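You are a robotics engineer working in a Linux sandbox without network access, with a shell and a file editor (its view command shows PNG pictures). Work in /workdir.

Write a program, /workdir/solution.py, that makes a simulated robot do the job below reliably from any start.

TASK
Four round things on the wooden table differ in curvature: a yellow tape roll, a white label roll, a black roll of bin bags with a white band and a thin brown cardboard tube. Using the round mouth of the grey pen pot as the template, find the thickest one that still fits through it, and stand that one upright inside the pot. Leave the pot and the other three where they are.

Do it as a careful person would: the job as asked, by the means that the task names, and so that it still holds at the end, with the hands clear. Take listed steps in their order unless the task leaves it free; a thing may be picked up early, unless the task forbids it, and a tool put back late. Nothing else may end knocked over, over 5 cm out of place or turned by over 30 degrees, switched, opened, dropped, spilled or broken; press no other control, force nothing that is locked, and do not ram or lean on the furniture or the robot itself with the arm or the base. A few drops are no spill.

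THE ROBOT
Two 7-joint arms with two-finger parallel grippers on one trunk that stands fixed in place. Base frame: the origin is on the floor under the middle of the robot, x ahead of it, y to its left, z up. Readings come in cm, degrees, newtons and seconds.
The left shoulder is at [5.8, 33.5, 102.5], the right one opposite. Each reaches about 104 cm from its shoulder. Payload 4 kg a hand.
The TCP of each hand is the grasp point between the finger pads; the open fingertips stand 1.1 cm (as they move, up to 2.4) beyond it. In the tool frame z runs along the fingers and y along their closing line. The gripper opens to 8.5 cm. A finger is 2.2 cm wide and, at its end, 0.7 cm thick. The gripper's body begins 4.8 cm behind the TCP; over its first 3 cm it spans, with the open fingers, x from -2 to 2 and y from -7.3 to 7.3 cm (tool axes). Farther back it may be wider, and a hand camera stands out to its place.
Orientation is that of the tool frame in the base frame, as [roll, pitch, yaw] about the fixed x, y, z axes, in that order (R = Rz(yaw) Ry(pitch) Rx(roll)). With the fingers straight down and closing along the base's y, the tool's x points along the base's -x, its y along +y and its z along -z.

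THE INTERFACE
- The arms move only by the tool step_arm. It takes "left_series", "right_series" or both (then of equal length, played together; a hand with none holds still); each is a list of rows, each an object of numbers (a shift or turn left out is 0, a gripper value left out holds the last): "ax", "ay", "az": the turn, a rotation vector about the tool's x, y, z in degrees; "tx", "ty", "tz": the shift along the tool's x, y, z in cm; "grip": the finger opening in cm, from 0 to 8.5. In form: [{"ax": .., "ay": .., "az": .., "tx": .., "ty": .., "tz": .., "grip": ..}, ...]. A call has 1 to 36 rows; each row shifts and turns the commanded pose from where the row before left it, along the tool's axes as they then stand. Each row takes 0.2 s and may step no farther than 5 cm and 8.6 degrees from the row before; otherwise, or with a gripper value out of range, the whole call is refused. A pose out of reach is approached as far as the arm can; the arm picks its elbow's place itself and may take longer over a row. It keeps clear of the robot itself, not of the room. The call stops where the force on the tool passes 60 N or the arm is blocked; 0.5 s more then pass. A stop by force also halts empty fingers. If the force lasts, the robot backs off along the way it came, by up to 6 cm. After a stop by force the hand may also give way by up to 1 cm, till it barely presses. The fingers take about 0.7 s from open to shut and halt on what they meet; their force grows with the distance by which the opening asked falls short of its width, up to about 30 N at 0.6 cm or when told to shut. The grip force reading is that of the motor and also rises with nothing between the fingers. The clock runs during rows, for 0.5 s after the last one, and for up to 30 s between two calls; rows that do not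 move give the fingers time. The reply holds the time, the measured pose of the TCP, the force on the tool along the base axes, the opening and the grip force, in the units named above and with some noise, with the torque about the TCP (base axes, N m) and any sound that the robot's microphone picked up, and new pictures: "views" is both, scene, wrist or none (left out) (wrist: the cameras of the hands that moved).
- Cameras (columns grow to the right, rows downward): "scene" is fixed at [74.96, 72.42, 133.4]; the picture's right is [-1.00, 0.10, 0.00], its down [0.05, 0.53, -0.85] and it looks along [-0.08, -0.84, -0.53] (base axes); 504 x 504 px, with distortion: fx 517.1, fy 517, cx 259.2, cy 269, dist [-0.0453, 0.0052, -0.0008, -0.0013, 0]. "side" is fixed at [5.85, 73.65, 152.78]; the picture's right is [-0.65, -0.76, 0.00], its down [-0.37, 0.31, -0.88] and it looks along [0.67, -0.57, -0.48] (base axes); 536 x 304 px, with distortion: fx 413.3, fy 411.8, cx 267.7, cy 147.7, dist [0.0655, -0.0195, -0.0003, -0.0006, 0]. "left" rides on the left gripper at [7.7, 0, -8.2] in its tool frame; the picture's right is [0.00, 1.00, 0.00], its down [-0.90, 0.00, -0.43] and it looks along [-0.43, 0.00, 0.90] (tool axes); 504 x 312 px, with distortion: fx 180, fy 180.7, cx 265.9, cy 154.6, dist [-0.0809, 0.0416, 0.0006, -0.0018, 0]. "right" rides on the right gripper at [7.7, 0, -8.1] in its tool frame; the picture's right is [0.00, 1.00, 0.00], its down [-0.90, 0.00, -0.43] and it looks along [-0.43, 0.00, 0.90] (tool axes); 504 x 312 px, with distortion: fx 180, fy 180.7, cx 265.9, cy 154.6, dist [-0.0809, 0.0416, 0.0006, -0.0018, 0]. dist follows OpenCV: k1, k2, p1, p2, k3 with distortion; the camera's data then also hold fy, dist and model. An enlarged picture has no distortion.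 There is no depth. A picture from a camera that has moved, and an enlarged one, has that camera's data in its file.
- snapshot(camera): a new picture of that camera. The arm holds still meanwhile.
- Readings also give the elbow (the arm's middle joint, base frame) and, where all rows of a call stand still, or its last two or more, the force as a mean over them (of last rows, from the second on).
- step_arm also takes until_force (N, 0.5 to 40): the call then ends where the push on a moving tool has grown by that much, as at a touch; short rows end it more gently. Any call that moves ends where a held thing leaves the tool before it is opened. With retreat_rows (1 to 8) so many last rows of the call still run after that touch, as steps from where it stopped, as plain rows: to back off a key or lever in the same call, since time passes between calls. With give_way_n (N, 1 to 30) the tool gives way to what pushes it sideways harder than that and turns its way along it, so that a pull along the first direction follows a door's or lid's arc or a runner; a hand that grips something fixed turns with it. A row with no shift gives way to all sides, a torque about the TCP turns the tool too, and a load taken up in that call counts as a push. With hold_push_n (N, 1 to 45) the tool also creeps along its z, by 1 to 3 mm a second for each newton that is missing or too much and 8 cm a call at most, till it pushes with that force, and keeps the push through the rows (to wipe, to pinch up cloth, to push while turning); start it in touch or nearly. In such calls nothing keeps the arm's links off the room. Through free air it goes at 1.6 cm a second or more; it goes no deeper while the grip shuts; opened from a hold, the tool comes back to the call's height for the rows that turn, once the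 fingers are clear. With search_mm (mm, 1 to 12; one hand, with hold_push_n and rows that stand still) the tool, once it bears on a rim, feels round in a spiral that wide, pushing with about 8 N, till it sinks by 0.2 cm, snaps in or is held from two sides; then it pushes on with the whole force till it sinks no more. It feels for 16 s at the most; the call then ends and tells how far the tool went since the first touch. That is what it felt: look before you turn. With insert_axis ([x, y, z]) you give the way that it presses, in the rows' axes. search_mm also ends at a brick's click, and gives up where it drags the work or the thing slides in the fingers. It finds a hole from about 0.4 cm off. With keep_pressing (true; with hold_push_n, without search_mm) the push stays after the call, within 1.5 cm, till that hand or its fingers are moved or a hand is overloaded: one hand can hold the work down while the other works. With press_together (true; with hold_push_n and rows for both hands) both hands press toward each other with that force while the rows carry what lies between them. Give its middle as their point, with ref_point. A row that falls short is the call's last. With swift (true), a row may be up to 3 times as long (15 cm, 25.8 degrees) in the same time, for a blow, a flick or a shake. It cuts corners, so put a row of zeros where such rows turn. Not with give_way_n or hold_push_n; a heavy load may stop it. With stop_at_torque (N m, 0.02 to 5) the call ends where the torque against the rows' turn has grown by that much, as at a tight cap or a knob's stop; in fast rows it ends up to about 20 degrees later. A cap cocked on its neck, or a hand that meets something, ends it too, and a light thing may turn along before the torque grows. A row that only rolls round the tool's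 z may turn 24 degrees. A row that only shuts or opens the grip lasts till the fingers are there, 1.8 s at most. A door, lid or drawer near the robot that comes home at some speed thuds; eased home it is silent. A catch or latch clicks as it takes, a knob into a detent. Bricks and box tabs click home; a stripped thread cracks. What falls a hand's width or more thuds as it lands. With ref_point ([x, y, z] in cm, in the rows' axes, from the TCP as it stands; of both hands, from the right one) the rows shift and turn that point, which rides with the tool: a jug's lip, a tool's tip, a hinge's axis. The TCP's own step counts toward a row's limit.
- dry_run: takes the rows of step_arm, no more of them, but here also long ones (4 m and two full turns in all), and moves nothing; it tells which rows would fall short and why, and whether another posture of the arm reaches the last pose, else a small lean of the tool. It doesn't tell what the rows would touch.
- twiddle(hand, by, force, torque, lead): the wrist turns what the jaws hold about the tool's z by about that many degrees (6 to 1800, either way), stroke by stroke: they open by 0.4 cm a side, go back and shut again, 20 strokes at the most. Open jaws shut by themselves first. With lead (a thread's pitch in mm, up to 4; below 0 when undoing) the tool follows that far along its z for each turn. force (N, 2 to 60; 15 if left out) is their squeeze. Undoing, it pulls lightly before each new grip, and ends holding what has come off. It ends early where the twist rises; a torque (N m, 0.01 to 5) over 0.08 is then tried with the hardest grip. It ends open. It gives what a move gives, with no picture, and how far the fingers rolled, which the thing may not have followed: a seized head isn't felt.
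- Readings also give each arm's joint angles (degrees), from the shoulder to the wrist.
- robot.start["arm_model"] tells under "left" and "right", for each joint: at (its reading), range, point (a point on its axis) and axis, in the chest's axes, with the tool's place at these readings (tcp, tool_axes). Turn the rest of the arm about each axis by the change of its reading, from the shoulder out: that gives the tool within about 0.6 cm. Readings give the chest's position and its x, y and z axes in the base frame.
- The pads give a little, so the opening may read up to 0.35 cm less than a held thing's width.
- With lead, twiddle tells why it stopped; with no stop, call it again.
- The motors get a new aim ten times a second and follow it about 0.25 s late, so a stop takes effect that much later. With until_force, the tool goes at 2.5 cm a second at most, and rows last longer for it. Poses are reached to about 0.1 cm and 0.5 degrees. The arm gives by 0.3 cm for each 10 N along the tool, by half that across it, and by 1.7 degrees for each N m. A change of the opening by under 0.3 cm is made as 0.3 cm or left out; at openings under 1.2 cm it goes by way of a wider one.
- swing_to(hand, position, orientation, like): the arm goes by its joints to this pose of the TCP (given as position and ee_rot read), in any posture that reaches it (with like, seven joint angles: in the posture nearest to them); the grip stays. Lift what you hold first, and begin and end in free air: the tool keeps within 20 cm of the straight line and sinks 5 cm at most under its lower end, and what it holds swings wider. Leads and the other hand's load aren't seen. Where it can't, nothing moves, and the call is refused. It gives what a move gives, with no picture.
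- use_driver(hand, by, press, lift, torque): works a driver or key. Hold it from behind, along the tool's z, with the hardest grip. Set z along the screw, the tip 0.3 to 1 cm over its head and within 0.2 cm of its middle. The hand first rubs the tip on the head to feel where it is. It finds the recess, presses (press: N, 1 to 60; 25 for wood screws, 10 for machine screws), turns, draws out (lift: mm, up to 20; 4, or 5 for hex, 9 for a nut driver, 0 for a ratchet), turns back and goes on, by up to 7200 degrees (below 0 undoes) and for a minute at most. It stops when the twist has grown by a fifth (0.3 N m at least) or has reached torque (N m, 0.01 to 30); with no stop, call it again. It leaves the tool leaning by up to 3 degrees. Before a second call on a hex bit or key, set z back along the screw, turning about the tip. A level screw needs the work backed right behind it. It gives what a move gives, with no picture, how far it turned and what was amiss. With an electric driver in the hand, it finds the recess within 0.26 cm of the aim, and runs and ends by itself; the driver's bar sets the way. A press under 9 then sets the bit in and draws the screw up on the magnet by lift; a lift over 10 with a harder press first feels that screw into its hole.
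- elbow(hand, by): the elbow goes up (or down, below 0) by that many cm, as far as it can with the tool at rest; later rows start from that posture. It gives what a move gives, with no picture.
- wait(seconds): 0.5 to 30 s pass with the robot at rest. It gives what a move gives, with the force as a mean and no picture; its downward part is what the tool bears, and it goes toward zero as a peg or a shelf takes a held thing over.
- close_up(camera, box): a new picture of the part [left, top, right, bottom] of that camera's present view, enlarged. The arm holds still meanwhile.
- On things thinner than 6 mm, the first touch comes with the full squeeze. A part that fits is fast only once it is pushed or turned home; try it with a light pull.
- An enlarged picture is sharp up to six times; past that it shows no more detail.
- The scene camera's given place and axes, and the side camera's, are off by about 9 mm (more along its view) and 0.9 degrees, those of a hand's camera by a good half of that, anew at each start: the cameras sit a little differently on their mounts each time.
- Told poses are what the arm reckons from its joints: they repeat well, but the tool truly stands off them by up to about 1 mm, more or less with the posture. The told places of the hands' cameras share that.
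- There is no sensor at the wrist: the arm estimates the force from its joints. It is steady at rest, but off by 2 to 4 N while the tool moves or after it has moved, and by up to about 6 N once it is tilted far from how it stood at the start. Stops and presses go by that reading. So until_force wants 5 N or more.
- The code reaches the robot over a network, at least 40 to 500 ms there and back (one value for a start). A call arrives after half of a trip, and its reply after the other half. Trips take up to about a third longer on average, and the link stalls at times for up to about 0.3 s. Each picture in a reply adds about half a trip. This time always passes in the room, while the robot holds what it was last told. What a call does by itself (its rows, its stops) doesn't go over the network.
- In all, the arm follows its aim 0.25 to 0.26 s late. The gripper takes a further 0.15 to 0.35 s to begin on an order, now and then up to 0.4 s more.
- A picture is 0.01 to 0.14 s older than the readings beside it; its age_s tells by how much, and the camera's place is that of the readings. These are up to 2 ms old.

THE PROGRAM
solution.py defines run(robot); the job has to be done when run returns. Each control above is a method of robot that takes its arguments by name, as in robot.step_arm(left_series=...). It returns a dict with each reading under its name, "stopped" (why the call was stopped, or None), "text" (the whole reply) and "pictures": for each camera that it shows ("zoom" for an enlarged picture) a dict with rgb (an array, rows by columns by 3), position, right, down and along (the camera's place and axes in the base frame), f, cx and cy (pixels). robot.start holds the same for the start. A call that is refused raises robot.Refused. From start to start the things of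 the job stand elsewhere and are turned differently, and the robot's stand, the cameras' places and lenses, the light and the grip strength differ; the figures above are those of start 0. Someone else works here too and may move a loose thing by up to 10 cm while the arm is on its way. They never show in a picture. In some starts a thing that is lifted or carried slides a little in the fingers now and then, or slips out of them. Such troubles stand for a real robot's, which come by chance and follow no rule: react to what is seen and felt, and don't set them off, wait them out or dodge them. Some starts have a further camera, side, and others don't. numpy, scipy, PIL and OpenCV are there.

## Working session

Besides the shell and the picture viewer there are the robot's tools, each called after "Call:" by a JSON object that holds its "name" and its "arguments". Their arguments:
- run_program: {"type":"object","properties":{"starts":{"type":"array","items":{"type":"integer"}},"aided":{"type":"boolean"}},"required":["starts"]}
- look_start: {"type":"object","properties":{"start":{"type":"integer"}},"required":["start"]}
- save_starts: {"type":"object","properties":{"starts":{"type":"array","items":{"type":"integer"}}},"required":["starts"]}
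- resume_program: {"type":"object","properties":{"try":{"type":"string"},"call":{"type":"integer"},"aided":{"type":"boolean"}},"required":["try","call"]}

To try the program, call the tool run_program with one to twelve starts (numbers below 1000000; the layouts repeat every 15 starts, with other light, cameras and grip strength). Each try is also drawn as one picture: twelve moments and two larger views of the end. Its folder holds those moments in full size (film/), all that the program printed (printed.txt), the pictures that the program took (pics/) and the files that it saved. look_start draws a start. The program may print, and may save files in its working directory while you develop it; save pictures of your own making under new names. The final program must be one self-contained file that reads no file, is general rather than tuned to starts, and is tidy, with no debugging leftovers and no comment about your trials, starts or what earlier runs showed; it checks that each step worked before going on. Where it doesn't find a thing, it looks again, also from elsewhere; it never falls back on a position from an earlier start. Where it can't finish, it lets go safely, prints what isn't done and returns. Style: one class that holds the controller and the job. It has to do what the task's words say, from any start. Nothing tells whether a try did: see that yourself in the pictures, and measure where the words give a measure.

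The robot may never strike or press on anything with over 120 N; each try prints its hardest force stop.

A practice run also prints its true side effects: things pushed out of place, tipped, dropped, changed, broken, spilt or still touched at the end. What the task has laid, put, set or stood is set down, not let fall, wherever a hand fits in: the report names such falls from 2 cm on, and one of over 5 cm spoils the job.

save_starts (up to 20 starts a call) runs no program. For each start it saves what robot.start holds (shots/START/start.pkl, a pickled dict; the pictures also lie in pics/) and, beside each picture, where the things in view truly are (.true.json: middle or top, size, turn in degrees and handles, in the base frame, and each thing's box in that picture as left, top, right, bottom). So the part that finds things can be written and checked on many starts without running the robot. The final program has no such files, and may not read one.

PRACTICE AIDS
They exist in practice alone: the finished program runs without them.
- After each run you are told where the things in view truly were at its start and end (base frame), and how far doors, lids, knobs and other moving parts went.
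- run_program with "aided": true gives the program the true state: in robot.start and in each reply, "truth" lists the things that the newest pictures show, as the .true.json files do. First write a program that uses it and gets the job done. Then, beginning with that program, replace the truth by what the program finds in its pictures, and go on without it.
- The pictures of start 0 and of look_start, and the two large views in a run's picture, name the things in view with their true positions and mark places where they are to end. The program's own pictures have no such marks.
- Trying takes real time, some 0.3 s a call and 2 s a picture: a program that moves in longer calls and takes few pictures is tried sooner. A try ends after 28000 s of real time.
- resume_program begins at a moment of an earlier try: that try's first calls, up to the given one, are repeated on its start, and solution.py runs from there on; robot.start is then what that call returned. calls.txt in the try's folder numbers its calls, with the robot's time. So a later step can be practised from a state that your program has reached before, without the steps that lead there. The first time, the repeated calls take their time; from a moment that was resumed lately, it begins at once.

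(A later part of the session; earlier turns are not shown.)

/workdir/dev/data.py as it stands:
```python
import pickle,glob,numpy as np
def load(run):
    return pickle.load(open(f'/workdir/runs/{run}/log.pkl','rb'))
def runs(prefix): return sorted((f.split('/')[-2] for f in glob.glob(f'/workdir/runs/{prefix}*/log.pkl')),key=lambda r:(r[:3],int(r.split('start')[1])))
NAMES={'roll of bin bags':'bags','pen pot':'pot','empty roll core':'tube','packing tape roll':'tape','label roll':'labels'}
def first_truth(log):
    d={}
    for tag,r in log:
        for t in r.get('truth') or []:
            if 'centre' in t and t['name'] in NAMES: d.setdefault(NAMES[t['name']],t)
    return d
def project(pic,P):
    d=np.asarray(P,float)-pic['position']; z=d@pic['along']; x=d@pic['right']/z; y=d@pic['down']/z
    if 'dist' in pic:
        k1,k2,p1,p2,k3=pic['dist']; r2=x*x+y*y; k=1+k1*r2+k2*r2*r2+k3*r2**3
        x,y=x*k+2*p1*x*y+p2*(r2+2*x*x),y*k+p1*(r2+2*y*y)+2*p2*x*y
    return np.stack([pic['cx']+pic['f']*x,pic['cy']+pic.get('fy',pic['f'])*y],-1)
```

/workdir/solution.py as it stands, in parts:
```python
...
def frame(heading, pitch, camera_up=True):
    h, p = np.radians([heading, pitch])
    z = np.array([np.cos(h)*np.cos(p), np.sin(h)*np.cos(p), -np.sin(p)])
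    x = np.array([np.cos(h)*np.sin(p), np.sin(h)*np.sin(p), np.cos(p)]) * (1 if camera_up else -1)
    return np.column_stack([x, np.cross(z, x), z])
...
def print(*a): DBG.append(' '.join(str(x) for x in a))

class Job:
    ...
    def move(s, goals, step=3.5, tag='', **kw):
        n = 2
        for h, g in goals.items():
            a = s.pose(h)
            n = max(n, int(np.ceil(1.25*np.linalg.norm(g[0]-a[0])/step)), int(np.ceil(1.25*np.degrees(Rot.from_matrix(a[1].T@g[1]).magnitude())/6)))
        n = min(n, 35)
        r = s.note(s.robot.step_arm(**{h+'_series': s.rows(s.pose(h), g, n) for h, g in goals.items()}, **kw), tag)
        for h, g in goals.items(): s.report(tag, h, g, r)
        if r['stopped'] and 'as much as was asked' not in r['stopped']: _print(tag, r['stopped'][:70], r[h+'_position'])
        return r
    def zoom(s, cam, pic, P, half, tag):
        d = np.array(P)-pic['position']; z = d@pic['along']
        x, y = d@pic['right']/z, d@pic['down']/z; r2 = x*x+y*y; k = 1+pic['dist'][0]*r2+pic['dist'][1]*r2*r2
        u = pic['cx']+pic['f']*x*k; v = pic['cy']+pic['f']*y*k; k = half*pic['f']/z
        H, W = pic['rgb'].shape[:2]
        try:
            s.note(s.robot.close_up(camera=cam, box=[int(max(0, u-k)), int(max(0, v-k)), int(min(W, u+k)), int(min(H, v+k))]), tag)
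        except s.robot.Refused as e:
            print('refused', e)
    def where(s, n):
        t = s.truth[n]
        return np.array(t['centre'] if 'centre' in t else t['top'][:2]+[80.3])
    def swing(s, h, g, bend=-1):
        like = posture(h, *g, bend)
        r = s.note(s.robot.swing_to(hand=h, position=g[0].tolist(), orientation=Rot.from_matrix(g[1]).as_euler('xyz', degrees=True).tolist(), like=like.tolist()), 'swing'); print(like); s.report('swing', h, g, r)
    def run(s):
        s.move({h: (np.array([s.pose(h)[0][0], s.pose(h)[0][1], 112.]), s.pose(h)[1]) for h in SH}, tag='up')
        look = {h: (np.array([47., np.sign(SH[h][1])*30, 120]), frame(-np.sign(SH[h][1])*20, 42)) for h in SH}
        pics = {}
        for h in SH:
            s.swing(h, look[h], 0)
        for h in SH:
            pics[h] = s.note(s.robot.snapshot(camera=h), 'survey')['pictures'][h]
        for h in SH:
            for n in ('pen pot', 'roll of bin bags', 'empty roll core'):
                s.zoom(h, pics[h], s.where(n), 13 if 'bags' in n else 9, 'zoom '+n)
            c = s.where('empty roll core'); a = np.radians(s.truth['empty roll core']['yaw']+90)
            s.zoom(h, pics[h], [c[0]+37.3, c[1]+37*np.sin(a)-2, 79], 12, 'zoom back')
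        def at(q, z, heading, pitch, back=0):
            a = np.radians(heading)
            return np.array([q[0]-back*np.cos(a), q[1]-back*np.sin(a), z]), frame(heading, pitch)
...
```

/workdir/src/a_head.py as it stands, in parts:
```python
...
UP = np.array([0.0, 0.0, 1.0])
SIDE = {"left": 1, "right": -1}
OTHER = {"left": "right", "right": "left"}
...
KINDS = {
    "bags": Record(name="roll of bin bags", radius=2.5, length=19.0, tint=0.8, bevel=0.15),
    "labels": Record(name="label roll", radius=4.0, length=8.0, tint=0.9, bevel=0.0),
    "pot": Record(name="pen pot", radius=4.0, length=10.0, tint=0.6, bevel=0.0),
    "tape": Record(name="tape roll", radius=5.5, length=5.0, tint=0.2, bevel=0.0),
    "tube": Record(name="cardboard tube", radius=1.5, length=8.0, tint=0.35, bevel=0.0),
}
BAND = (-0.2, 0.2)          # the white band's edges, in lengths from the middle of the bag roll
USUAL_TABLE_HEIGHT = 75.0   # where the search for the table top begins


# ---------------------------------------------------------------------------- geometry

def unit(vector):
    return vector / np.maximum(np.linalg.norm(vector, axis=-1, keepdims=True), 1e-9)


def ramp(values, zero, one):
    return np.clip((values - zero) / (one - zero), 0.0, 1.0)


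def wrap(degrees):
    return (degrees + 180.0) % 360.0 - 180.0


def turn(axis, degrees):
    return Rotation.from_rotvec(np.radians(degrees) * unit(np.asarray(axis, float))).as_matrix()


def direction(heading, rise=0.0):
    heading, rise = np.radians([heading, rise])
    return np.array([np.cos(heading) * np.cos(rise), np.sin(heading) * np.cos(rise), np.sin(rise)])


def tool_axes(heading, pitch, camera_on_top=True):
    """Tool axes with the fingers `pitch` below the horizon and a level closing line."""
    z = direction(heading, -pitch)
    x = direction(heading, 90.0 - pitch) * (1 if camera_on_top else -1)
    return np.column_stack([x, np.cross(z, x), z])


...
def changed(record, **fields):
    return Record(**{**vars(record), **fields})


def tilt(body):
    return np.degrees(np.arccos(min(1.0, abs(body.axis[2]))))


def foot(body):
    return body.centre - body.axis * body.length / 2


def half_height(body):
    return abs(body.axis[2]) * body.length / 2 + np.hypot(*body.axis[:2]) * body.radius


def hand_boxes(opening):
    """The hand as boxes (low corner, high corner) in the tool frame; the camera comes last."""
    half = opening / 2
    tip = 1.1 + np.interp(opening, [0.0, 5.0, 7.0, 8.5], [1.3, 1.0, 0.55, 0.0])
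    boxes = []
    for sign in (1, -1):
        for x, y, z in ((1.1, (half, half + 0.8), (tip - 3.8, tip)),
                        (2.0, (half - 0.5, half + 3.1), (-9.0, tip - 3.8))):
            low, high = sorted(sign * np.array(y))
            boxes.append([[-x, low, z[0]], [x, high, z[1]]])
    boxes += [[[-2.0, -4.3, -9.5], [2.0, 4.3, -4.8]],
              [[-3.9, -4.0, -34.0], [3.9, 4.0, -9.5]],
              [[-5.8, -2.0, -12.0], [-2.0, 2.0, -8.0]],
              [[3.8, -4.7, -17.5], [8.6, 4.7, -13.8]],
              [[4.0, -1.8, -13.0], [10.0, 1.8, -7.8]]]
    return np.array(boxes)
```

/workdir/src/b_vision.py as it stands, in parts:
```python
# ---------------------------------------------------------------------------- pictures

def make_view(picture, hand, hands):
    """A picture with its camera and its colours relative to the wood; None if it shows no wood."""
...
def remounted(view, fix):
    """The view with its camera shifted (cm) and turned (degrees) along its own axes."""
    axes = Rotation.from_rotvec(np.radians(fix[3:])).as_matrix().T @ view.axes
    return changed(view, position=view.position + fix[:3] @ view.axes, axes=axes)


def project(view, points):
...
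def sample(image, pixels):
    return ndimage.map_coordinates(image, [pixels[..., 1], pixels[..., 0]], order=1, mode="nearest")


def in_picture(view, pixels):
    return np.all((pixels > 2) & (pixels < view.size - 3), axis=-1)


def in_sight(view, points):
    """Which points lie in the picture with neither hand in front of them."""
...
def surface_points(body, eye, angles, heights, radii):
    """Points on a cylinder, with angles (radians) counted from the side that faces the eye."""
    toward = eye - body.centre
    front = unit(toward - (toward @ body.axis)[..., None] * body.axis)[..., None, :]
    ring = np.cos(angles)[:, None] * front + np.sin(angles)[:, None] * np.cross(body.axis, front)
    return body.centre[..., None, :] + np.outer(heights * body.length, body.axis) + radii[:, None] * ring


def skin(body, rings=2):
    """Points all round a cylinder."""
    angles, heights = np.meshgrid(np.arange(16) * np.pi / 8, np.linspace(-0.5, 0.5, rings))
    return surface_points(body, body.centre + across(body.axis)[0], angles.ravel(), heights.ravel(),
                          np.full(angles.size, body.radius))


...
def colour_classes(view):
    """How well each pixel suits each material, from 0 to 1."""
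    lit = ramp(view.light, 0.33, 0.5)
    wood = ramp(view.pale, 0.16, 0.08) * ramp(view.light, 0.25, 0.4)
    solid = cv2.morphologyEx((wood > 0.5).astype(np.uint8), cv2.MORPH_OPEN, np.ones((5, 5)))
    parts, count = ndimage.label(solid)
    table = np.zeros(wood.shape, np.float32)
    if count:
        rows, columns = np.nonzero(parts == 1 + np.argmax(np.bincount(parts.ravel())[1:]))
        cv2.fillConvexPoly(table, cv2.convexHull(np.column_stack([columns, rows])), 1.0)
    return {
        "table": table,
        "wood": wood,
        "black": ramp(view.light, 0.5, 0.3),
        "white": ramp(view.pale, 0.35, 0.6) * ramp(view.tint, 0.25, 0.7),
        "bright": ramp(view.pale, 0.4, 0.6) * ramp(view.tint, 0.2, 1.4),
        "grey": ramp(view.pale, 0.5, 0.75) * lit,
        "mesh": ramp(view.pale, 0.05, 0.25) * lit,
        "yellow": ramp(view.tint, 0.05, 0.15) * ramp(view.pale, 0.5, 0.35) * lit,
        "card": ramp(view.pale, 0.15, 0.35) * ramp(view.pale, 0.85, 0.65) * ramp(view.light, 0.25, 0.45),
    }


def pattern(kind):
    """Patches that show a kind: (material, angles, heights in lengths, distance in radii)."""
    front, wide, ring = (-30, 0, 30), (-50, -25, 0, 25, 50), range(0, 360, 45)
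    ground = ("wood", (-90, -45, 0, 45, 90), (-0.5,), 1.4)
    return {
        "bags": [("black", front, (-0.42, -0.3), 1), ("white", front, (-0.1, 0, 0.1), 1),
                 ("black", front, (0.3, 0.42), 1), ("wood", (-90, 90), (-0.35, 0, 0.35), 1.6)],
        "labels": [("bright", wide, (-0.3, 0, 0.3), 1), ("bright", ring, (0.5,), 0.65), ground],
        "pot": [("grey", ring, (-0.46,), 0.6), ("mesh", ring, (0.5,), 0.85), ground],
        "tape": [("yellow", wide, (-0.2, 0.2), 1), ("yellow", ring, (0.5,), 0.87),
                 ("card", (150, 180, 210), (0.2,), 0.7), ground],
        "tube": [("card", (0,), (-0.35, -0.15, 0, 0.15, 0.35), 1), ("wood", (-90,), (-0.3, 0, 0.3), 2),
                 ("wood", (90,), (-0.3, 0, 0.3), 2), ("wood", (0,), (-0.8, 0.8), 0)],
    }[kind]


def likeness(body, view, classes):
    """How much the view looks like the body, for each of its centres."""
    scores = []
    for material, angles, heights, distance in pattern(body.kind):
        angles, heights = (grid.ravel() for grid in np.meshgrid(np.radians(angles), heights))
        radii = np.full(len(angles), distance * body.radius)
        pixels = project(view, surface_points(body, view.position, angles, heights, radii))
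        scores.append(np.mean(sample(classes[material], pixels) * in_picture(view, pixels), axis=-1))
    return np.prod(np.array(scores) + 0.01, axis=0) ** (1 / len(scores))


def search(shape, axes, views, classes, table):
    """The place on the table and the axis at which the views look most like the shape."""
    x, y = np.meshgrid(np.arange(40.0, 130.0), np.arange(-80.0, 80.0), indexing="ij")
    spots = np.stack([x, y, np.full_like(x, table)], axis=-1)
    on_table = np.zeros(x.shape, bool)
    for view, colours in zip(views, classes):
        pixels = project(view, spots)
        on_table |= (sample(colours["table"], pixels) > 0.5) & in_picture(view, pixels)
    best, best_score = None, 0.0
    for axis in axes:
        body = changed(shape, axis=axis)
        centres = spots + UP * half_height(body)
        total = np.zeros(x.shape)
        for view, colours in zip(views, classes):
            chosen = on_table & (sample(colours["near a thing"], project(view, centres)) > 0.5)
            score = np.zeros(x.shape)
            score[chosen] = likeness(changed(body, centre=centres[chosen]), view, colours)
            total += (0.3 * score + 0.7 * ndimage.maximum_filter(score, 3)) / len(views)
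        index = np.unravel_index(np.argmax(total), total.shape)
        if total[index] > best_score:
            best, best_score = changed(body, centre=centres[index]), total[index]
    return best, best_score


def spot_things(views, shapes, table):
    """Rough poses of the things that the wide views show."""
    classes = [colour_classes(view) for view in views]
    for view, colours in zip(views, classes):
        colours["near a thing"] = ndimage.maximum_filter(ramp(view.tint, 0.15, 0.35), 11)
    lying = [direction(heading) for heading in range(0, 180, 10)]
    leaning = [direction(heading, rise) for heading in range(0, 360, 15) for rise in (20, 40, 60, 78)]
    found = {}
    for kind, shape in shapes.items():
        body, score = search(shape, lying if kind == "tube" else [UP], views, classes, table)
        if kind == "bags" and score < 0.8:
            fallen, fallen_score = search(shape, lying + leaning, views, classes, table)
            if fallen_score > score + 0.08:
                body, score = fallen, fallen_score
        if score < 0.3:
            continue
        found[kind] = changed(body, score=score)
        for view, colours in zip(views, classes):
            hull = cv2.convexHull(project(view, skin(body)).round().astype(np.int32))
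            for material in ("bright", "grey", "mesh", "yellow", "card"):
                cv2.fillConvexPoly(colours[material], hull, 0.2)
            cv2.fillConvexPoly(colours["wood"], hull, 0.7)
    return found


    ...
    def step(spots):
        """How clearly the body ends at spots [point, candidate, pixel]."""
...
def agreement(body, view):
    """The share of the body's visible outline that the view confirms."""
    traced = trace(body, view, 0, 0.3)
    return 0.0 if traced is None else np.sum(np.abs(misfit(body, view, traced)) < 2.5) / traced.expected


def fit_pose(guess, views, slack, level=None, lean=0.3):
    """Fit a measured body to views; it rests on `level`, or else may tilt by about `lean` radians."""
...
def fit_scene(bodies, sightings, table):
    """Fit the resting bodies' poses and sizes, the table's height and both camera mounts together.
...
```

View /workdir/dev/t.png

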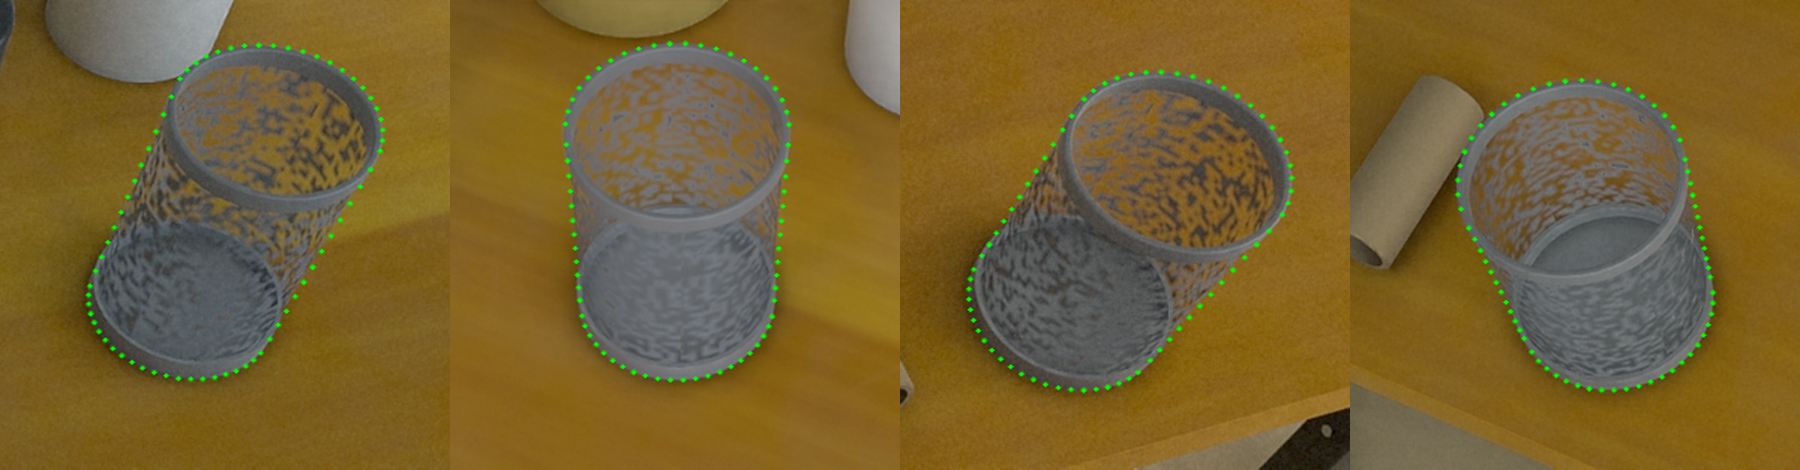

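```bash
cd /workdir; python3 - <<'E'
import re
p='src/a_head.py'; s=open(p).read()
s=s.replace('BAND = (-0.2, 0.2)          #','BAND = (-0.186, 0.186)      #').replace('tint=0.8, bevel=0.15','tint=0.8, bevel=0.25').replace('tint=0.6, bevel=0.0','tint=0.6, bevel=0.0')
s=s.replace('''USUAL_TABLE_HEIGHT = 75.0   # where the search for the table top begins
''','''USUAL_TABLE_HEIGHT = 75.0   # where the search for the table top begins

OPEN = 8.5
GRIP_DEPTH = 5.0            # from the roll's upper end down to the finger pads
STAND_OFF = 10.0            # from the grasp back to the last look
HOVER_HEIGHT = 33.0         # over the table, where the arm may swing freely
CARRY_HEIGHT = 4.5          # of the carried roll's foot over the table
RIM_CLEARANCE = 4.0         # of its foot over the pot's rim
BESIDE_POT = 4.0            # gap to the pot while the roll is raised
''')
s=s.replace('''    heading, rise = np.radians([heading, rise])
    return np.array([np.cos(heading) * np.cos(rise), np.sin(heading) * np.cos(rise), np.sin(rise)])
''','''    heading, rise = np.broadcast_arrays(np.radians(heading), np.radians(rise))
    return np.stack([np.cos(heading) * np.cos(rise), np.sin(heading) * np.cos(rise), np.sin(rise)], axis=-1)


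def bearing(vector):
    return np.degrees(np.arctan2(vector[..., 1], vector[..., 0]))


def level_distance(first, second):
    return np.linalg.norm(first[..., :2] - second[..., :2], axis=-1)


def at_height(spot, height):
    return np.array([spot[0], spot[1], height])
''')
s=s.replace("    return np.column_stack([x, np.cross(z, x), z])","    return np.stack([x, np.cross(z, x), z], axis=-1)")
s=s.replace('''def hand_boxes(opening):''','''def gap_to(body, points):
    """Distance of points from a solid cylinder."""
    offsets = points - body.centre
    along = offsets @ body.axis
    radial = np.linalg.norm(offsets - along[..., None] * body.axis, axis=-1)
    return np.hypot(np.maximum(np.abs(along) - body.length / 2, 0), np.maximum(radial - body.radius, 0))


def hand_boxes(opening):''')
open(p,'w').write(s)

p='src/b_vision.py'; s=open(p).read()
s=s.replace('''    ground = ("wood", (-90, -45, 0, 45, 90), (-0.5,), 1.4)
''','''    ground = [("wood", (-90, -45, 0, 45, 90), (-0.5,), 1.4), ("table", (-90, -135), (-0.3, 0), 1),
              ("table", (90, 135), (-0.3, 0), 1), ("table", (180,), (-0.3, 0), 1)]
''').replace(", ground]",", *ground]")
s=s.replace('''        "bright": ramp''','''        "hole": ramp(view.tint, 1.0, 0.5),
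        "bright": ramp''').replace('''("bright", ring, (0.5,), 0.65), *ground]''','''("bright", ring, (0.5,), 0.65),
                   ("hole", (0,), (0.5,), 0), *ground]''')
s=s.replace("** (1 / len(scores))","** (1 / min(len(scores), 4))")
s=s.replace('''def spot_things(views, shapes, table):
    """Rough poses of the things that the wide views show."""
    classes = [colour_classes(view) for view in views]
    for view, colours in zip(views, classes):
        colours["near a thing"] = ndimage.maximum_filter(ramp(view.tint, 0.15, 0.35), 11)
''','''def spot_things(views, shapes, table, placed=()):
    """Rough poses of the things that the wide views show, apart from those already placed."""
    classes = [colour_classes(view) for view in views]

    def blank(thing):
        for view, colours in zip(views, classes):
            hull = cv2.convexHull(project(view, skin(thing)).round().astype(np.int32))
            for material in ("bright", "grey", "mesh", "yellow", "card"):
                cv2.fillConvexPoly(colours[material], hull, 0.2)
            cv2.fillConvexPoly(colours["wood"], hull, 0.7)

    for body in placed:
        blank(body)
''').replace('''        if score < 0.3:
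            continue
        found[kind] = changed(body, score=score)
        for view, colours in zip(views, classes):
            hull = cv2.convexHull(project(view, skin(body)).round().astype(np.int32))
            for material in ("bright", "grey", "mesh", "yellow", "card"):
                cv2.fillConvexPoly(colours[material], hull, 0.2)
            cv2.fillConvexPoly(colours["wood"], hull, 0.7)
    return found
''','''        if score > 0.3:
            found[kind] = changed(body, score=score)
            blank(body)
    return found


def table_outline(views, table):
    """The corners of the part of the table top that the views show."""
    spots = table_grid(table).reshape(-1, 3)
    seen = on_table(spots, views, [colour_classes(view) for view in views])
    return cv2.convexHull(spots[seen, :2].astype(np.float32))[:, 0].astype(float)
''').replace('''        "table": table,
''','''        "table": table,
        "near a thing": ndimage.maximum_filter(ramp(view.tint, 0.15, 0.35), 11),
''').replace('''def search(shape, axes, views, classes, table):
    """The place on the table and the axis at which the views look most like the shape."""
    x, y = np.meshgrid(np.arange(40.0, 130.0), np.arange(-80.0, 80.0), indexing="ij")
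    spots = np.stack([x, y, np.full_like(x, table)], axis=-1)
    on_table = np.zeros(x.shape, bool)
    for view, colours in zip(views, classes):
        pixels = project(view, spots)
        on_table |= (sample(colours["table"], pixels) > 0.5) & in_picture(view, pixels)
''','''def table_grid(table):
    x, y = np.meshgrid(np.arange(35.0, 130.0), np.arange(-80.0, 80.0), indexing="ij")
    return np.stack([x, y, np.full_like(x, table)], axis=-1)


def on_table(spots, views, classes):
    pixels = [project(view, spots) for view in views]
    return np.any([(sample(colours["table"], at) > 0.5) & in_picture(view, at)
                   for view, colours, at in zip(views, classes, pixels)], axis=0)


def search(shape, axes, views, classes, table):
    """The place on the table and the axis at which the views look most like the shape."""
    spots = table_grid(table)
    allowed = on_table(spots, views, classes)
''').replace("np.zeros(x.shape)","np.zeros(allowed.shape)").replace("chosen = on_table &","chosen = allowed &")
s+='''def mouth_diameter(pot, views):
    """The clear width of the pot's mouth: where the solid rim gives way to the mesh behind it."""
    insets = np.arange(-0.1, 1.0, 0.05)
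    angles = np.radians(np.r_[50:100:2, -98:-48:2])
    profile = np.zeros(len(insets))
    for view in views:
        for index, inset in enumerate(insets):
            ring = surface_points(pot, view.position, angles, np.full(len(angles), 0.49),
                                  np.full(len(angles), pot.radius - inset))
            profile[index] += np.mean(np.minimum(sample(view.tint, project(view, ring)), 0.8))
    fall = np.where(insets > 0.1, -np.gradient(profile), 0)
    return 2 * (pot.radius - insets[np.argmax(fall)])


'''
open(p,'w').write(s)
E
cat > src/c_plan.py <<'E'
# ---------------------------------------------------------------------------- arm and way

def arm_geometry(start, hand):
    model = start["arm_model"][hand]
    shoulder, elbow, wrist, tcp = np.array(model["point"][1::2] + [model["tcp"]])
    return Record(side=SIDE[hand], shoulder=shoulder + start["chest position"], limits=np.array(model["range"]),
                  upper=np.linalg.norm(elbow - shoulder), fore=np.linalg.norm(wrist - elbow),
                  hand=np.linalg.norm(tcp - wrist))


def zyz_angles(matrices):
    return np.degrees([np.arctan2(matrices[..., 1, 2], matrices[..., 0, 2]),
                       np.arccos(np.clip(matrices[..., 2, 2], -1, 1)),
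                       np.arctan2(matrices[..., 2, 1], -matrices[..., 2, 0])])


def joint_angles(arm, positions, axes, swivel, flip):
    """Joint angles for tool poses, with the elbow `swivel` outward of upright and either wrist bend."""
    to_wrist = positions - arm.hand * axes[..., 2] - arm.shoulder
    line = unit(to_wrist)
    span = np.clip(np.linalg.norm(to_wrist, axis=-1, keepdims=True), 12.0, arm.upper + arm.fore - 0.01)
    outward = unit(np.cross(UP, line))
    bulge = (np.cos(np.radians(swivel)) * np.cross(line, outward)
             + np.sin(np.radians(swivel)) * arm.side * outward)
    cosine = (arm.upper ** 2 + span ** 2 - arm.fore ** 2) / (2 * arm.upper * span)
    upper = cosine * line + np.sqrt(1 - cosine ** 2) * bulge
    fore = unit(span * line - arm.upper * upper)
    hinge = np.cross(bulge, line)
    a, b, c = zyz_angles(np.stack([np.cross(hinge, upper), hinge, upper], axis=-1))
    back = np.abs(c) > 90
    forearm = np.stack([np.cross(hinge, fore), hinge, fore], axis=-2)
    d, e, f = zyz_angles(forearm @ axes * [-1, -1, 1])
    bend = np.degrees(np.arccos(np.clip(np.sum(upper * fore, axis=-1), -1, 1)))
    return wrap(np.stack([-arm.side * (a + 180 * back), np.where(back, -b, b), arm.side * (c + 180 * back), bend,
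                          arm.side * (d + 180 * flip), -e if flip else e, arm.side * (f + 180 * flip)], axis=-1))


def ease(arm, joints):
    """By how many degrees ways [..., pose, joint] keep off the joints' ends and the singular postures."""
    joints = np.unwrap(joints, period=360, axis=-2)
    room = np.minimum(joints - arm.limits[:, 0], arm.limits[:, 1] - joints).min(axis=-1) - 4
    bent = np.minimum.reduce([np.abs(joints[..., 1]) - 3, joints[..., 3] - 18, np.abs(joints[..., 5]) - 12])
    return np.minimum(room, bent).min(axis=-1)


def hand_clearance(positions, axes, opening, things):
    """The least gap between the hand at these poses and the things."""
    boxes = hand_boxes(opening)
    points = np.concatenate([skin(thing, 4) for thing in things])
    local = ((points - positions[:, None]) @ axes)[:, :, None]
    return np.linalg.norm(np.maximum(np.maximum(boxes[:, 0] - local, local - boxes[:, 1]), 0), axis=-1).min()


def hand_depth(axes, opening):
    """How far the hand reaches below its TCP."""
    return -(hand_boxes(opening) * axes[2]).min(axis=1).sum(axis=1).min()


def room_round(spots, things, table_corners):
    """Level distances of spots from the nearest thing and from the table's edge."""
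    gaps = [gap_to(thing, np.concatenate([spots, np.full_like(spots[..., :1], thing.centre[2])], axis=-1))
            for thing in things]
    inward = unit(np.roll(table_corners, -1, axis=0) - table_corners)[:, ::-1] * [-1, 1]
    return np.min(gaps, axis=0), (spots @ inward.T - np.sum(table_corners * inward, axis=1)).min(axis=-1)


def find_route(start, goals, radius, things, table_corners, shoulder):
    """Spots along a short, gently bent way to one of the goals, wide of the things and the edge."""
    share = np.linspace(0, 1, 25)[:, None]
    routes = []
    for goal, middle, aside in itertools.product(goals, (0.2, 0.5, 0.8), range(-36, 37, 4)):
        via = start + middle * (goal - start) + aside * unit(goal - start)[::-1] * [-1, 1]
        routes.append((1 - share) ** 2 * start + 2 * share * (1 - share) * via + share ** 2 * goal)
    routes = np.array(routes)
    gap, edge = room_round(routes, things, table_corners)
    reach = level_distance(routes, shoulder)
    risk = (100 * ramp(gap - radius, 2, 0) + 3 * ramp(gap - radius, 12, 0) ** 2 + 3 * ramp(edge, 18, 0) ** 2
            + 100 * ramp(edge, 4, 0) + 20 * ramp(reach, 93, 103) + 10 * ramp(reach, 60, 50))
    steps = np.linalg.norm(np.diff(routes, axis=1), axis=-1)
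    best = np.argmin(np.sum(steps * (1 + risk[:, 1:]), axis=1) + 5 * risk[:, -1])
    return Record(spots=routes[best], covered=np.r_[0, np.cumsum(steps[best])],
                  open=gap[best].min() > min(radius + 1.0, gap[best, 0] - 0.1))


def grip_depth(roll, pitch):
    """How far below its upper end the roll can be held without that end meeting the palm."""
    pitch = np.radians(pitch)
    return min(GRIP_DEPTH, (4.3 - roll.radius * np.cos(pitch)) / max(np.sin(pitch), 0.01))


def way_rows(poses, speed):
    """step_arm rows through poses at up to `speed` cm a second, starting and ending softly."""
    positions = np.array([pose[0] for pose in poses])
    turns = Rotation.from_matrix([pose[1] for pose in poses])
    twists = (turns[:-1].inv() * turns[1:]).as_rotvec()
    spans = np.maximum(np.linalg.norm(np.diff(positions, axis=0), axis=1),
                       0.6 * np.degrees(np.linalg.norm(twists, axis=1))) + 1e-6
    share = np.linspace(0, 1, int(1.3 * spans.sum() / (0.2 * speed)) + 3)
    share = 0.4 * share + 0.6 * share ** 2 * (3 - 2 * share)
    marks = np.interp(share * spans.sum(), np.r_[0, np.cumsum(spans)], np.arange(len(poses)))
    legs = np.minimum(marks.astype(int), len(spans) - 1)
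    part = (marks - legs)[:, None]
    places = positions[legs] + part * (positions[legs + 1] - positions[legs])
    frames = turns[legs] * Rotation.from_rotvec(part * twists[legs])
    steps = np.hstack([frames[:-1].inv().apply(np.diff(places, axis=0)),
                       (frames[:-1].inv() * frames[1:]).as_rotvec(degrees=True)])
    return [dict(zip(("tx", "ty", "tz", "ax", "ay", "az"), step)) for step in steps.tolist()]


E
cat > src/d_job.py <<'E'
# ---------------------------------------------------------------------------- the job

class PotFitter:
    """Drives the robot through the job. A step that goes wrong raises RuntimeError."""

    def __init__(self, robot):
        self.robot = robot
        self.readings = dict(robot.start)
        self.arms = {hand: arm_geometry(robot.start, hand) for hand in SIDE}
        self.fixes = {hand: np.zeros(6) for hand in SIDE}   # corrections of the camera mounts
        self.wide = {}                                      # each hand's latest whole view
        self.table = USUAL_TABLE_HEIGHT
        self.table_corners = None
        self.things = {}
        self.mouth = None
        self.chosen = None
        self.worker = None                                  # the hand that is away from its lookout
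        self.held = None                                    # the held roll, in the tool frame

    # ------------------------------------------------------------------ moving

    def call(self, control, **arguments):
        reply = getattr(self.robot, control)(**arguments)
        self.readings.update(reply)
        return reply

    def pose(self, hand):
        angles = self.readings[f"{hand}_ee_rot"]
        return (np.array(self.readings[f"{hand}_position"], float),
                Rotation.from_euler("xyz", angles, degrees=True).as_matrix())

    def opening(self, hand):
        return self.readings[f"{hand}_width"]

    def holds_roll(self):
        return self.held is not None and abs(self.opening(self.worker) - 2 * self.held.radius) < 0.7

    def check_hold(self, stop=None):
        if self.held is not None and (not self.holds_roll() or "left the tool" in (stop or "")):
            raise RuntimeError("the roll slipped out of the fingers")

    def play(self, hand, poses, speed, **options):
        """Run the hand through the poses once; tell why it stopped, if it did."""
        rows = way_rows([self.pose(hand), *poses], speed)
        for first in range(0, len(rows), 36):
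            stop = self.call("step_arm", **{f"{hand}_series": rows[first:first + 36]}, **options)["stopped"]
            self.check_hold(stop)
            if stop:
                return stop
        return None

    def move(self, hand, *poses, speed=15.0):
        """Go through the poses and make sure that the last is reached."""
        poses = list(poses)
        for _ in range(4):
            stop = self.play(hand, poses, speed)
            position, axes = self.pose(hand)
            askew = np.degrees(Rotation.from_matrix(axes.T @ poses[-1][1]).magnitude())
            if not stop and np.linalg.norm(position - poses[-1][0]) < 0.4 and askew < 1.5:
                return
            if (stop and "force" in stop) or np.linalg.norm(self.readings[f"{hand}_contact_force"]) > 20:
                raise RuntimeError(f"the {hand} hand met something")
            self.call("wait", seconds=0.5)
            nearest = np.argmin([np.linalg.norm(pose[0] - position) for pose in poses])
            poses, speed = poses[nearest:] if stop else poses[-1:], max(speed / 2, 1.0)
        raise RuntimeError(f"the {hand} hand fell short of its pose")

    def lift(self, rise):
        """Raise the working hand; an outstretched arm can only do so slowly."""
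        position, axes = self.pose(self.worker)
        reach = level_distance(position, self.arms[self.worker].shoulder)
        self.move(self.worker, (position + rise * UP, axes), speed=np.interp(reach, [93, 97], [8.0, 1.2]))

    def swing(self, hand, pose, like):
        angles = Rotation.from_matrix(pose[1]).as_euler("xyz", degrees=True)
        goal = dict(hand=hand, position=pose[0].tolist(), orientation=angles.tolist())
        try:
            self.call("swing_to", like=like.tolist(), **goal)
        except self.robot.Refused:
            position, axes = self.pose(hand)
            nearer = position + 8 * unit(self.lookout(hand)[0] + 10 * UP - position)
            self.play(hand, [(nearer, axes)], 15.0)
            self.call("swing_to", like=like.tolist(), **goal)
        if np.linalg.norm(self.pose(hand)[0] - pose[0]) > 3:
            raise RuntimeError(f"the {hand} arm did not finish its swing")

    def set_fingers(self, opening):
        self.call("step_arm", **{f"{self.worker}_series": [{"grip": opening}]})

    def lookout(self, hand, variant=0):
        """A pose from which the hand's camera overlooks the table."""
        x, y, z, heading, pitch = ((47, 30, 120, 20, 42), (56, 17, 124, 0, 48),
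                                   (50, 42, 122, 40, 46), (42, 22, 122, -5, 52))[variant % 4]
        return np.array([x, SIDE[hand] * y, z], float), tool_axes(-SIDE[hand] * heading, pitch)

    def to_lookouts(self, variant=0):
        for hand in sorted(SIDE, key=lambda name: name != self.worker):
            pose = self.lookout(hand, variant)
            if np.linalg.norm(self.pose(hand)[0] - pose[0]) > 1:
                self.swing(hand, pose, joint_angles(self.arms[hand], *pose, 0, False))
        self.worker = None

    # ------------------------------------------------------------------ looking

    def picture(self, hand, body=None):
        """A whole view of a hand's camera, or a close-up of a body; None if that shows nothing."""
        if body is None:
            picture = self.call("snapshot", camera=hand)["pictures"][hand]
        else:
            wide = self.wide[hand]
            if wide is None or not in_sight(wide, skin(body, 3)).any():
                return None
            pixels = project(wide, skin(changed(body, radius=body.radius + 2.5, length=body.length + 4)))
            low, high = np.maximum(pixels.min(axis=0), 0), np.minimum(pixels.max(axis=0), wide.size)
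            if min(high - low) < 12:
                return None
            box = np.r_[low, high].astype(int).tolist()
            picture = self.call("close_up", camera=hand, box=box)["pictures"]["zoom"]
        view = make_view(picture, hand, {name: (*self.pose(name), self.opening(name)) for name in SIDE})
        view = view and remounted(view, self.fixes[hand])
        if body is None:
            self.wide[hand] = view
        return view

    def pictures(self, hands, body=None):
        return [view for view in (self.picture(hand, body) for hand in hands) if view]

    def survey(self):
        """Measure all things, the table and the camera mounts.

        Each camera looks once from under its hand and once from over it, which tells the errors
        of its mount apart from the places of the things.
        """
        for hand, side in SIDE.items():
            position, axes = self.pose(hand)
            raised = at_height(position, max(position[2], USUAL_TABLE_HEIGHT + HOVER_HEIGHT + 4))
            from_under = np.array([54.0, side * 24.0, 121.0]), tool_axes(-side * 12.0, 60.0, False)
            self.play(hand, [(raised, axes), from_under], 18.0)
        shapes = {kind: Record(kind=kind, radius=look.radius, length=look.length) for kind, look in KINDS.items()}
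        bodies, sightings, latest = {}, [], {}
        for look in range(5):
            if look:
                self.to_lookouts(look - 1)
            wide = self.pictures(SIDE)
            for kind, body in spot_things(wide, shapes, self.table).items() if wide else ():
                if kind not in latest or np.linalg.norm(bodies[latest[kind]].centre - body.centre) > 4.5:
                    latest[kind] = (kind, look)
                bodies[latest[kind]] = body
                sightings += [(latest[kind], changed(view, look=look)) for view in self.pictures(SIDE, body)]
            if not look:
                continue
            bodies, fixes, self.table = fit_scene(bodies, sightings, self.table)
            seen = {key: [] for key in bodies}
            for key, view in sightings:
                view = remounted(view, fixes[view.hand])
                if agreement(bodies[key], view) > 0.5:
                    seen[key].append(view)
            confirmed = {key[0]: key for key in bodies if len(seen[key]) >= 2}
            if len(confirmed) == len(KINDS):
                break
        self.fixes = fixes
        self.things = {kind: bodies[confirmed[kind]] for kind in KINDS if kind in confirmed}
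        for kind in KINDS.keys() - confirmed.keys():
            print(f"The {KINDS[kind].name} was not found.")
        if "pot" not in confirmed:
            raise RuntimeError("there is no mouth to compare the things with")
        self.mouth = mouth_diameter(self.things["pot"], seen[confirmed["pot"]])
        self.to_lookouts()
        self.table_corners = table_outline(self.pictures(SIDE), self.table)

    def choose(self):
        """The thickest thing that passes through the pot's mouth."""
        widths = {kind: 2 * body.radius for kind, body in self.things.items() if kind != "pot"}
        print(f"The mouth is {self.mouth:.1f} cm wide; "
              + ", ".join(f"the {KINDS[kind].name} {width:.1f}" for kind, width in widths.items()) + ".")
        fitting = [kind for kind, width in widths.items() if width < self.mouth]
        if not fitting:
            raise RuntimeError("none of the things found fits through the mouth")
        self.chosen = max(fitting, key=widths.get)
        print(f"The thickest that fits is the {KINDS[self.chosen].name}.")
        if self.roll.length < self.things["pot"].length + GRIP_DEPTH + 2:
            raise RuntimeError("it is too short to be held while it is stood in the pot")

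    @property
    def roll(self):
        """The chosen thing as it was last seen, in the base frame."""
        if self.held is None:
            return self.things[self.chosen]
        position, axes = self.pose(self.worker)
        return changed(self.held, centre=position + axes @ self.held.centre, axis=axes @ self.held.axis)

    @property
    def others(self):
        return [body for kind, body in self.things.items() if kind != self.chosen]

    @property
    def watchers(self):
        return [hand for hand in SIDE if hand != self.worker]

    def confirm(self, guess, own_views=()):
        """The thing's exact pose near a guess, from close-ups; None if it is not there."""
        views = self.pictures(self.watchers, guess) + list(own_views)
        if not views:
            return None
        fits = [fit_pose(guess, views, 2.5, self.table)]
        if guess.kind == self.chosen and len(views) > 1:
            fits.append(fit_pose(fit_pose(guess, views, 2.5), views, 1.0))
        scores = np.array([[agreement(body, view) for view in views] for body in fits])
        best = np.argmax(scores.mean(axis=1) - 0.1 * np.arange(len(fits)))
        return fits[best] if scores[best].max() > 0.5 else None

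    def watch_others(self):
        """Follow up any of the other things that shows in a new place; tell if one did."""
        views = self.pictures(self.watchers)
        shapes = {body.kind: body for body in self.others}
        moved = False
        for kind, guess in spot_things(views, shapes, self.table, [self.roll]).items() if views else ():
            if guess.score > 0.6 and level_distance(guess.centre, shapes[kind].centre) > 1.8:
                self.things[kind] = self.confirm(guess) or shapes[kind]
                moved |= level_distance(self.things[kind].centre, shapes[kind].centre) > 1
        return moved

    def watch_pot(self):
        self.things["pot"] = self.confirm(self.things["pot"]) or self.things["pot"]

    def find_roll(self):
        """Find the roll anew, from other lookouts if need be."""
        for variant in range(4):
            self.to_lookouts(variant)
            views = self.pictures(SIDE)
            guesses = list(spot_things(views, {self.chosen: self.roll}, self.table).values()) if views else []
            potted = at_height(self.things["pot"].centre, self.table + self.roll.length / 2)
            for guess in guesses + [changed(self.roll, centre=potted, axis=UP)]:
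                roll = self.confirm(guess)
                if roll:
                    self.things[self.chosen] = roll
                    self.to_lookouts()
                    self.watch_others()
                    self.watch_pot()
                    return
        raise RuntimeError("the roll is nowhere to be seen")

    def take_as_held(self, roll):
        position, axes = self.pose(self.worker)
        self.held = changed(roll, centre=(roll.centre - position) @ axes, axis=roll.axis @ axes)

    def watch_held(self):
        """See how the roll sits in the fingers: it may have slid along itself or pivoted."""
        roll = self.roll
        position, axes = self.pose(self.worker)
        roomy = changed(roll, centre=roll.centre - 2 * roll.axis, length=roll.length + 4)
        views = self.pictures([self.worker]) + self.pictures(self.watchers, roomy)

        def support(body):
            return sum(agreement(body, view) for view in views) / max(len(views), 1)

        def shifted(slide, pivot):
            pivoted = turn(axes[:, 1], pivot)
            return changed(roll, centre=position + pivoted @ (roll.centre - slide * roll.axis - position),
                           axis=pivoted @ roll.axis)

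        best = roll
        for slides, pivots in (([0], [0]), (np.arange(-3, 6.1, 0.3), [0]),
                               (np.arange(-1, 6.1, 0.5), range(-24, 25, 3)), (range(6), range(-90, 91, 5))):
            guess = max((shifted(*change) for change in itertools.product(slides, pivots)), key=support)
            best = max(fit_pose(guess, views, 0.5, lean=0.05), best, key=support)
            if support(best) > 0.65:
                break
        if support(best) < 0.3:
            self.call("wait", seconds=0.5)
            self.check_hold()
            raise RuntimeError("the roll cannot be made out in the fingers")
        self.take_as_held(best)

    def roll_is_potted(self):
        pot = self.things["pot"]
        return (level_distance(foot(self.roll), pot.centre) < self.mouth / 2
                and foot(self.roll)[2] < self.table + 1.5 and tilt(self.roll) < 6)

    # ------------------------------------------------------------------ planning

    def route(self, hand, start, spot):
        """The way over the table to a spot, or to beside the pot if there is none."""
        pot = self.things["pot"]
        if spot is not None:
            goals = [spot]
        else:
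            away = bearing(start - pot.centre) + np.arange(0, 360, 20)
            goals = (pot.centre + (pot.radius + self.roll.radius + BESIDE_POT) * direction(away))[:, :2]
        return find_route(start[:2], goals, self.roll.radius, self.others, self.table_corners,
                          self.arms[hand].shoulder)

    def free_spot(self, near, pull):
        """A spot with room for the roll; `pull` weighs nearness against room."""
        spots = near[:2] + np.array(list(itertools.product(np.arange(-16.0, 17, 2), repeat=2)))
        gap, edge = room_round(spots, self.others, self.table_corners)
        return spots[np.argmax(np.minimum(np.minimum(gap, edge), 14) - pull * level_distance(spots, near))]

    def merit(self, hand, positions, axes, swivel, flip):
        """How well the arm follows ways [..., pose] while clear of the other hand; bad below 0."""
        arm = self.arms[hand]
        watcher = self.lookout(OTHER[hand])[0]
        apart = np.min([np.linalg.norm(positions - back * axes[..., 2] - watcher, axis=-1).min(axis=-1)
                        for back in (0, arm.hand / 2, arm.hand)], axis=0)
        room = ease(arm, joint_angles(arm, positions, axes, swivel, flip))
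        return np.minimum(np.minimum(room, 3 * (apart - 17)), 22)

    def way_in(self, grasp, axes):
        """Positions [..., pose] of the hover, the last look and the grasp."""
        stand_off = grasp - STAND_OFF * axes[..., 2]
        hover = stand_off + 5 * unit(np.array([0.0, 0.0, 0.0]) - stand_off * [1, 1, 0])
        hover[..., 2] = self.table + HOVER_HEIGHT
        return np.stack([hover, stand_off, np.broadcast_to(grasp, hover.shape)], axis=-2)

    def plan_carry(self, spot=None):
        """The best hand and grasp for carrying the standing roll into the pot or to a spot."""
        roll, pot = self.roll, self.things["pot"]
        goal = pot.centre[:2] if spot is None else spot
        high = pot.length + RIM_CLEARANCE if spot is None else CARRY_HEIGHT
        skews = np.array(list(itertools.product(range(-90, 91, 15), repeat=2)), float)
        plans = []
        for hand in SIDE:
            shoulder, watcher = self.arms[hand].shoulder, self.lookout(OTHER[hand])[0]
            route = self.route(hand, roll.centre, spot).spots[::4]
            spots = np.array([route[0], *route, route[-1], goal, goal])
            rises = np.r_[0, np.full(len(route), CARRY_HEIGHT), high, high, 0]
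            share = np.r_[0, np.linspace(0, 1, len(route)), 1, 1, 1]
            headings = bearing(spots - shoulder[:2]) + skews[:, :1] * (1 - share) + skews[:, 1:] * share
            hiding = ramp(np.abs(wrap(headings - bearing(spots - watcher[:2]))), 35, 10).max(axis=1)
            cost = (0.08 * np.abs(skews).sum(axis=1) + 0.05 * np.abs(skews[:, 0] - skews[:, 1]) + 10 * hiding
                    + 1.5 * np.maximum(level_distance(spots[[0, -1]], shoulder) - 92, 0).sum())
            for pitch in range(5, 46, 5):
                axes = tool_axes(headings, pitch)
                carried = np.column_stack([spots, foot(roll)[2] + rises + roll.length - grip_depth(roll, pitch)])
                positions = np.concatenate([self.way_in(carried[0], axes[:, 0])[:, :2],
                                            np.broadcast_to(carried, (*headings.shape, 3)),
                                            self.way_in(carried[-1], axes[:, -1])[:, 1::-1]], axis=1)
                axes = axes[:, [0, 0, *range(len(spots)), -1, -1]]
                merits = self.merit(hand, positions, axes, 0, True)
                plans += [Record(hand=hand, positions=positions[i], axes=axes[i], swivel=0, flip=True, spot=spot,
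                                 opening=OPEN, skew=skews[i, 1], worth=merits[i] - cost[i] - 0.25 * abs(pitch - 20))
                          for i in np.flatnonzero(merits > 0)]
        return self.first_clear(plans)

    def plan_righting(self, dropped_at):
        """The best hand and grasp for standing the fallen roll up again, on its old foot if possible."""
        share = np.linspace(0, 1, 10)
        spins = np.arange(-180, 181, 20)
        spinning = Rotation.from_rotvec(np.radians(np.outer(spins, share)).reshape(-1, 1) * UP).as_matrix()
        spinning = spinning.reshape(len(spins), len(share), 3, 3)
        plans = []
        for sign, pitch, lean in itertools.product((1, -1), range(5, 70, 10), (-20, -10, 0, 10, 20)):
            roll = changed(self.roll, axis=sign * self.roll.axis)
            if roll.axis[2] < -0.2:
                continue
            inward = turn(roll.axis, lean) @ unit(roll.axis * roll.axis[2] - UP)
            closing = np.cross(inward, roll.axis)
            grasp_axes = turn(closing, -pitch) @ np.column_stack([roll.axis, closing, inward])
            grasp = roll.centre + roll.axis * (roll.length / 2 - grip_depth(roll, pitch))
            opening = min(OPEN, 2 * roll.radius + 2.2)
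            depth = max(hand_depth(grasp_axes, width) for width in (opening, 2 * roll.radius))
            shy = max(0.0, self.table + 0.4 + depth - grasp[2]) / -inward[2]
            if shy > 1.3:
                continue
            grasp = grasp - shy * inward
            hinge, angle = np.cross(roll.axis, UP), np.degrees(np.arccos(roll.axis[2]))
            turns = spinning @ np.array([turn(hinge, angle * part) for part in share])
            roll_axes = turns @ roll.axis
            axes = (turns @ grasp_axes)[:, [0, 0, 0, *range(len(share)), -1, -1, -1]]
            upended = level_distance(foot(roll), dropped_at) > level_distance(roll.centre, dropped_at)
            cost = 0.03 * np.abs(spins) + 0.15 * abs(lean) + 0.1 * abs(pitch - 25) + 30 * upended
            for spot in (self.free_spot(near, 0.7) for near in (foot(roll), roll.centre, grasp)):
                centres = np.zeros(roll_axes.shape)
                centres[..., :2] = roll.centre[:2] + np.outer(share, spot - roll.centre[:2])
                centres[..., 2] = [self.table + CARRY_HEIGHT + half_height(changed(roll, axis=axis))
                                   for axis in roll_axes[0]]
                cores = centres[:, 1:, None] + roll_axes[:, 1:, None] * np.linspace(-0.5, 0.5, 9)[:, None] * roll.length
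                gaps = np.min([gap_to(thing, cores).min(axis=(1, 2)) for thing in self.others], axis=0)
                carried = centres + turns @ (grasp - roll.centre)
                positions = np.concatenate([
                    self.way_in(grasp, axes[:, 0]), carried,
                    self.way_in(carried[:, -1] - CARRY_HEIGHT * UP, axes[:, -1])[:, ::-1]], axis=1)
                for hand, swivel, flip in itertools.product(SIDE, (-25, 0, 25, 50), (False, True)):
                    merits = self.merit(hand, positions, axes, swivel, flip)
                    worth = merits - cost - 0.05 * abs(swivel) - 60 * ramp(gaps - roll.radius, 1.5, -1)
                    i = np.argmax(np.where(merits > 0, worth, -np.inf))
                    if merits[i] > 0:
                        plans.append(Record(hand=hand, positions=positions[i], axes=axes[i], swivel=swivel,
                                            flip=flip, spot=spot, opening=opening, worth=worth[i]))
        return self.first_clear(plans)

    def first_clear(self, plans):
        """The worthiest plan in which the hand keeps off the other things."""
        plans = sorted(plans, key=lambda plan: -plan.worth)[:600]
        close = None
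        for plan in plans:
            gap = hand_clearance(plan.positions, plan.axes, plan.opening, self.others)
            if gap > 1.2:
                return plan
            if gap > 0.4 and close is None:
                close = plan
        return close

    # ------------------------------------------------------------------ handling

    def grasp(self, plan):
        """Close in on the roll, following it if it is moved, and grip it."""
        hand, axes, planned = plan.hand, plan.axes[0], self.roll
        hover, stand_off, grasp = plan.positions[:3]
        self.worker = hand
        self.swing(hand, (hover, axes), joint_angles(self.arms[hand], hover, axes, plan.swivel, plan.flip))
        if abs(self.opening(hand) - plan.opening) > 0.3:
            self.set_fingers(plan.opening)
        for position, speed in ((stand_off, 15.0), (grasp, 7.0), (grasp, 3.0)):
            roll = self.confirm(self.roll, self.pictures([hand]))
            if roll is None or abs(roll.axis @ planned.axis) < np.cos(np.radians(8)):
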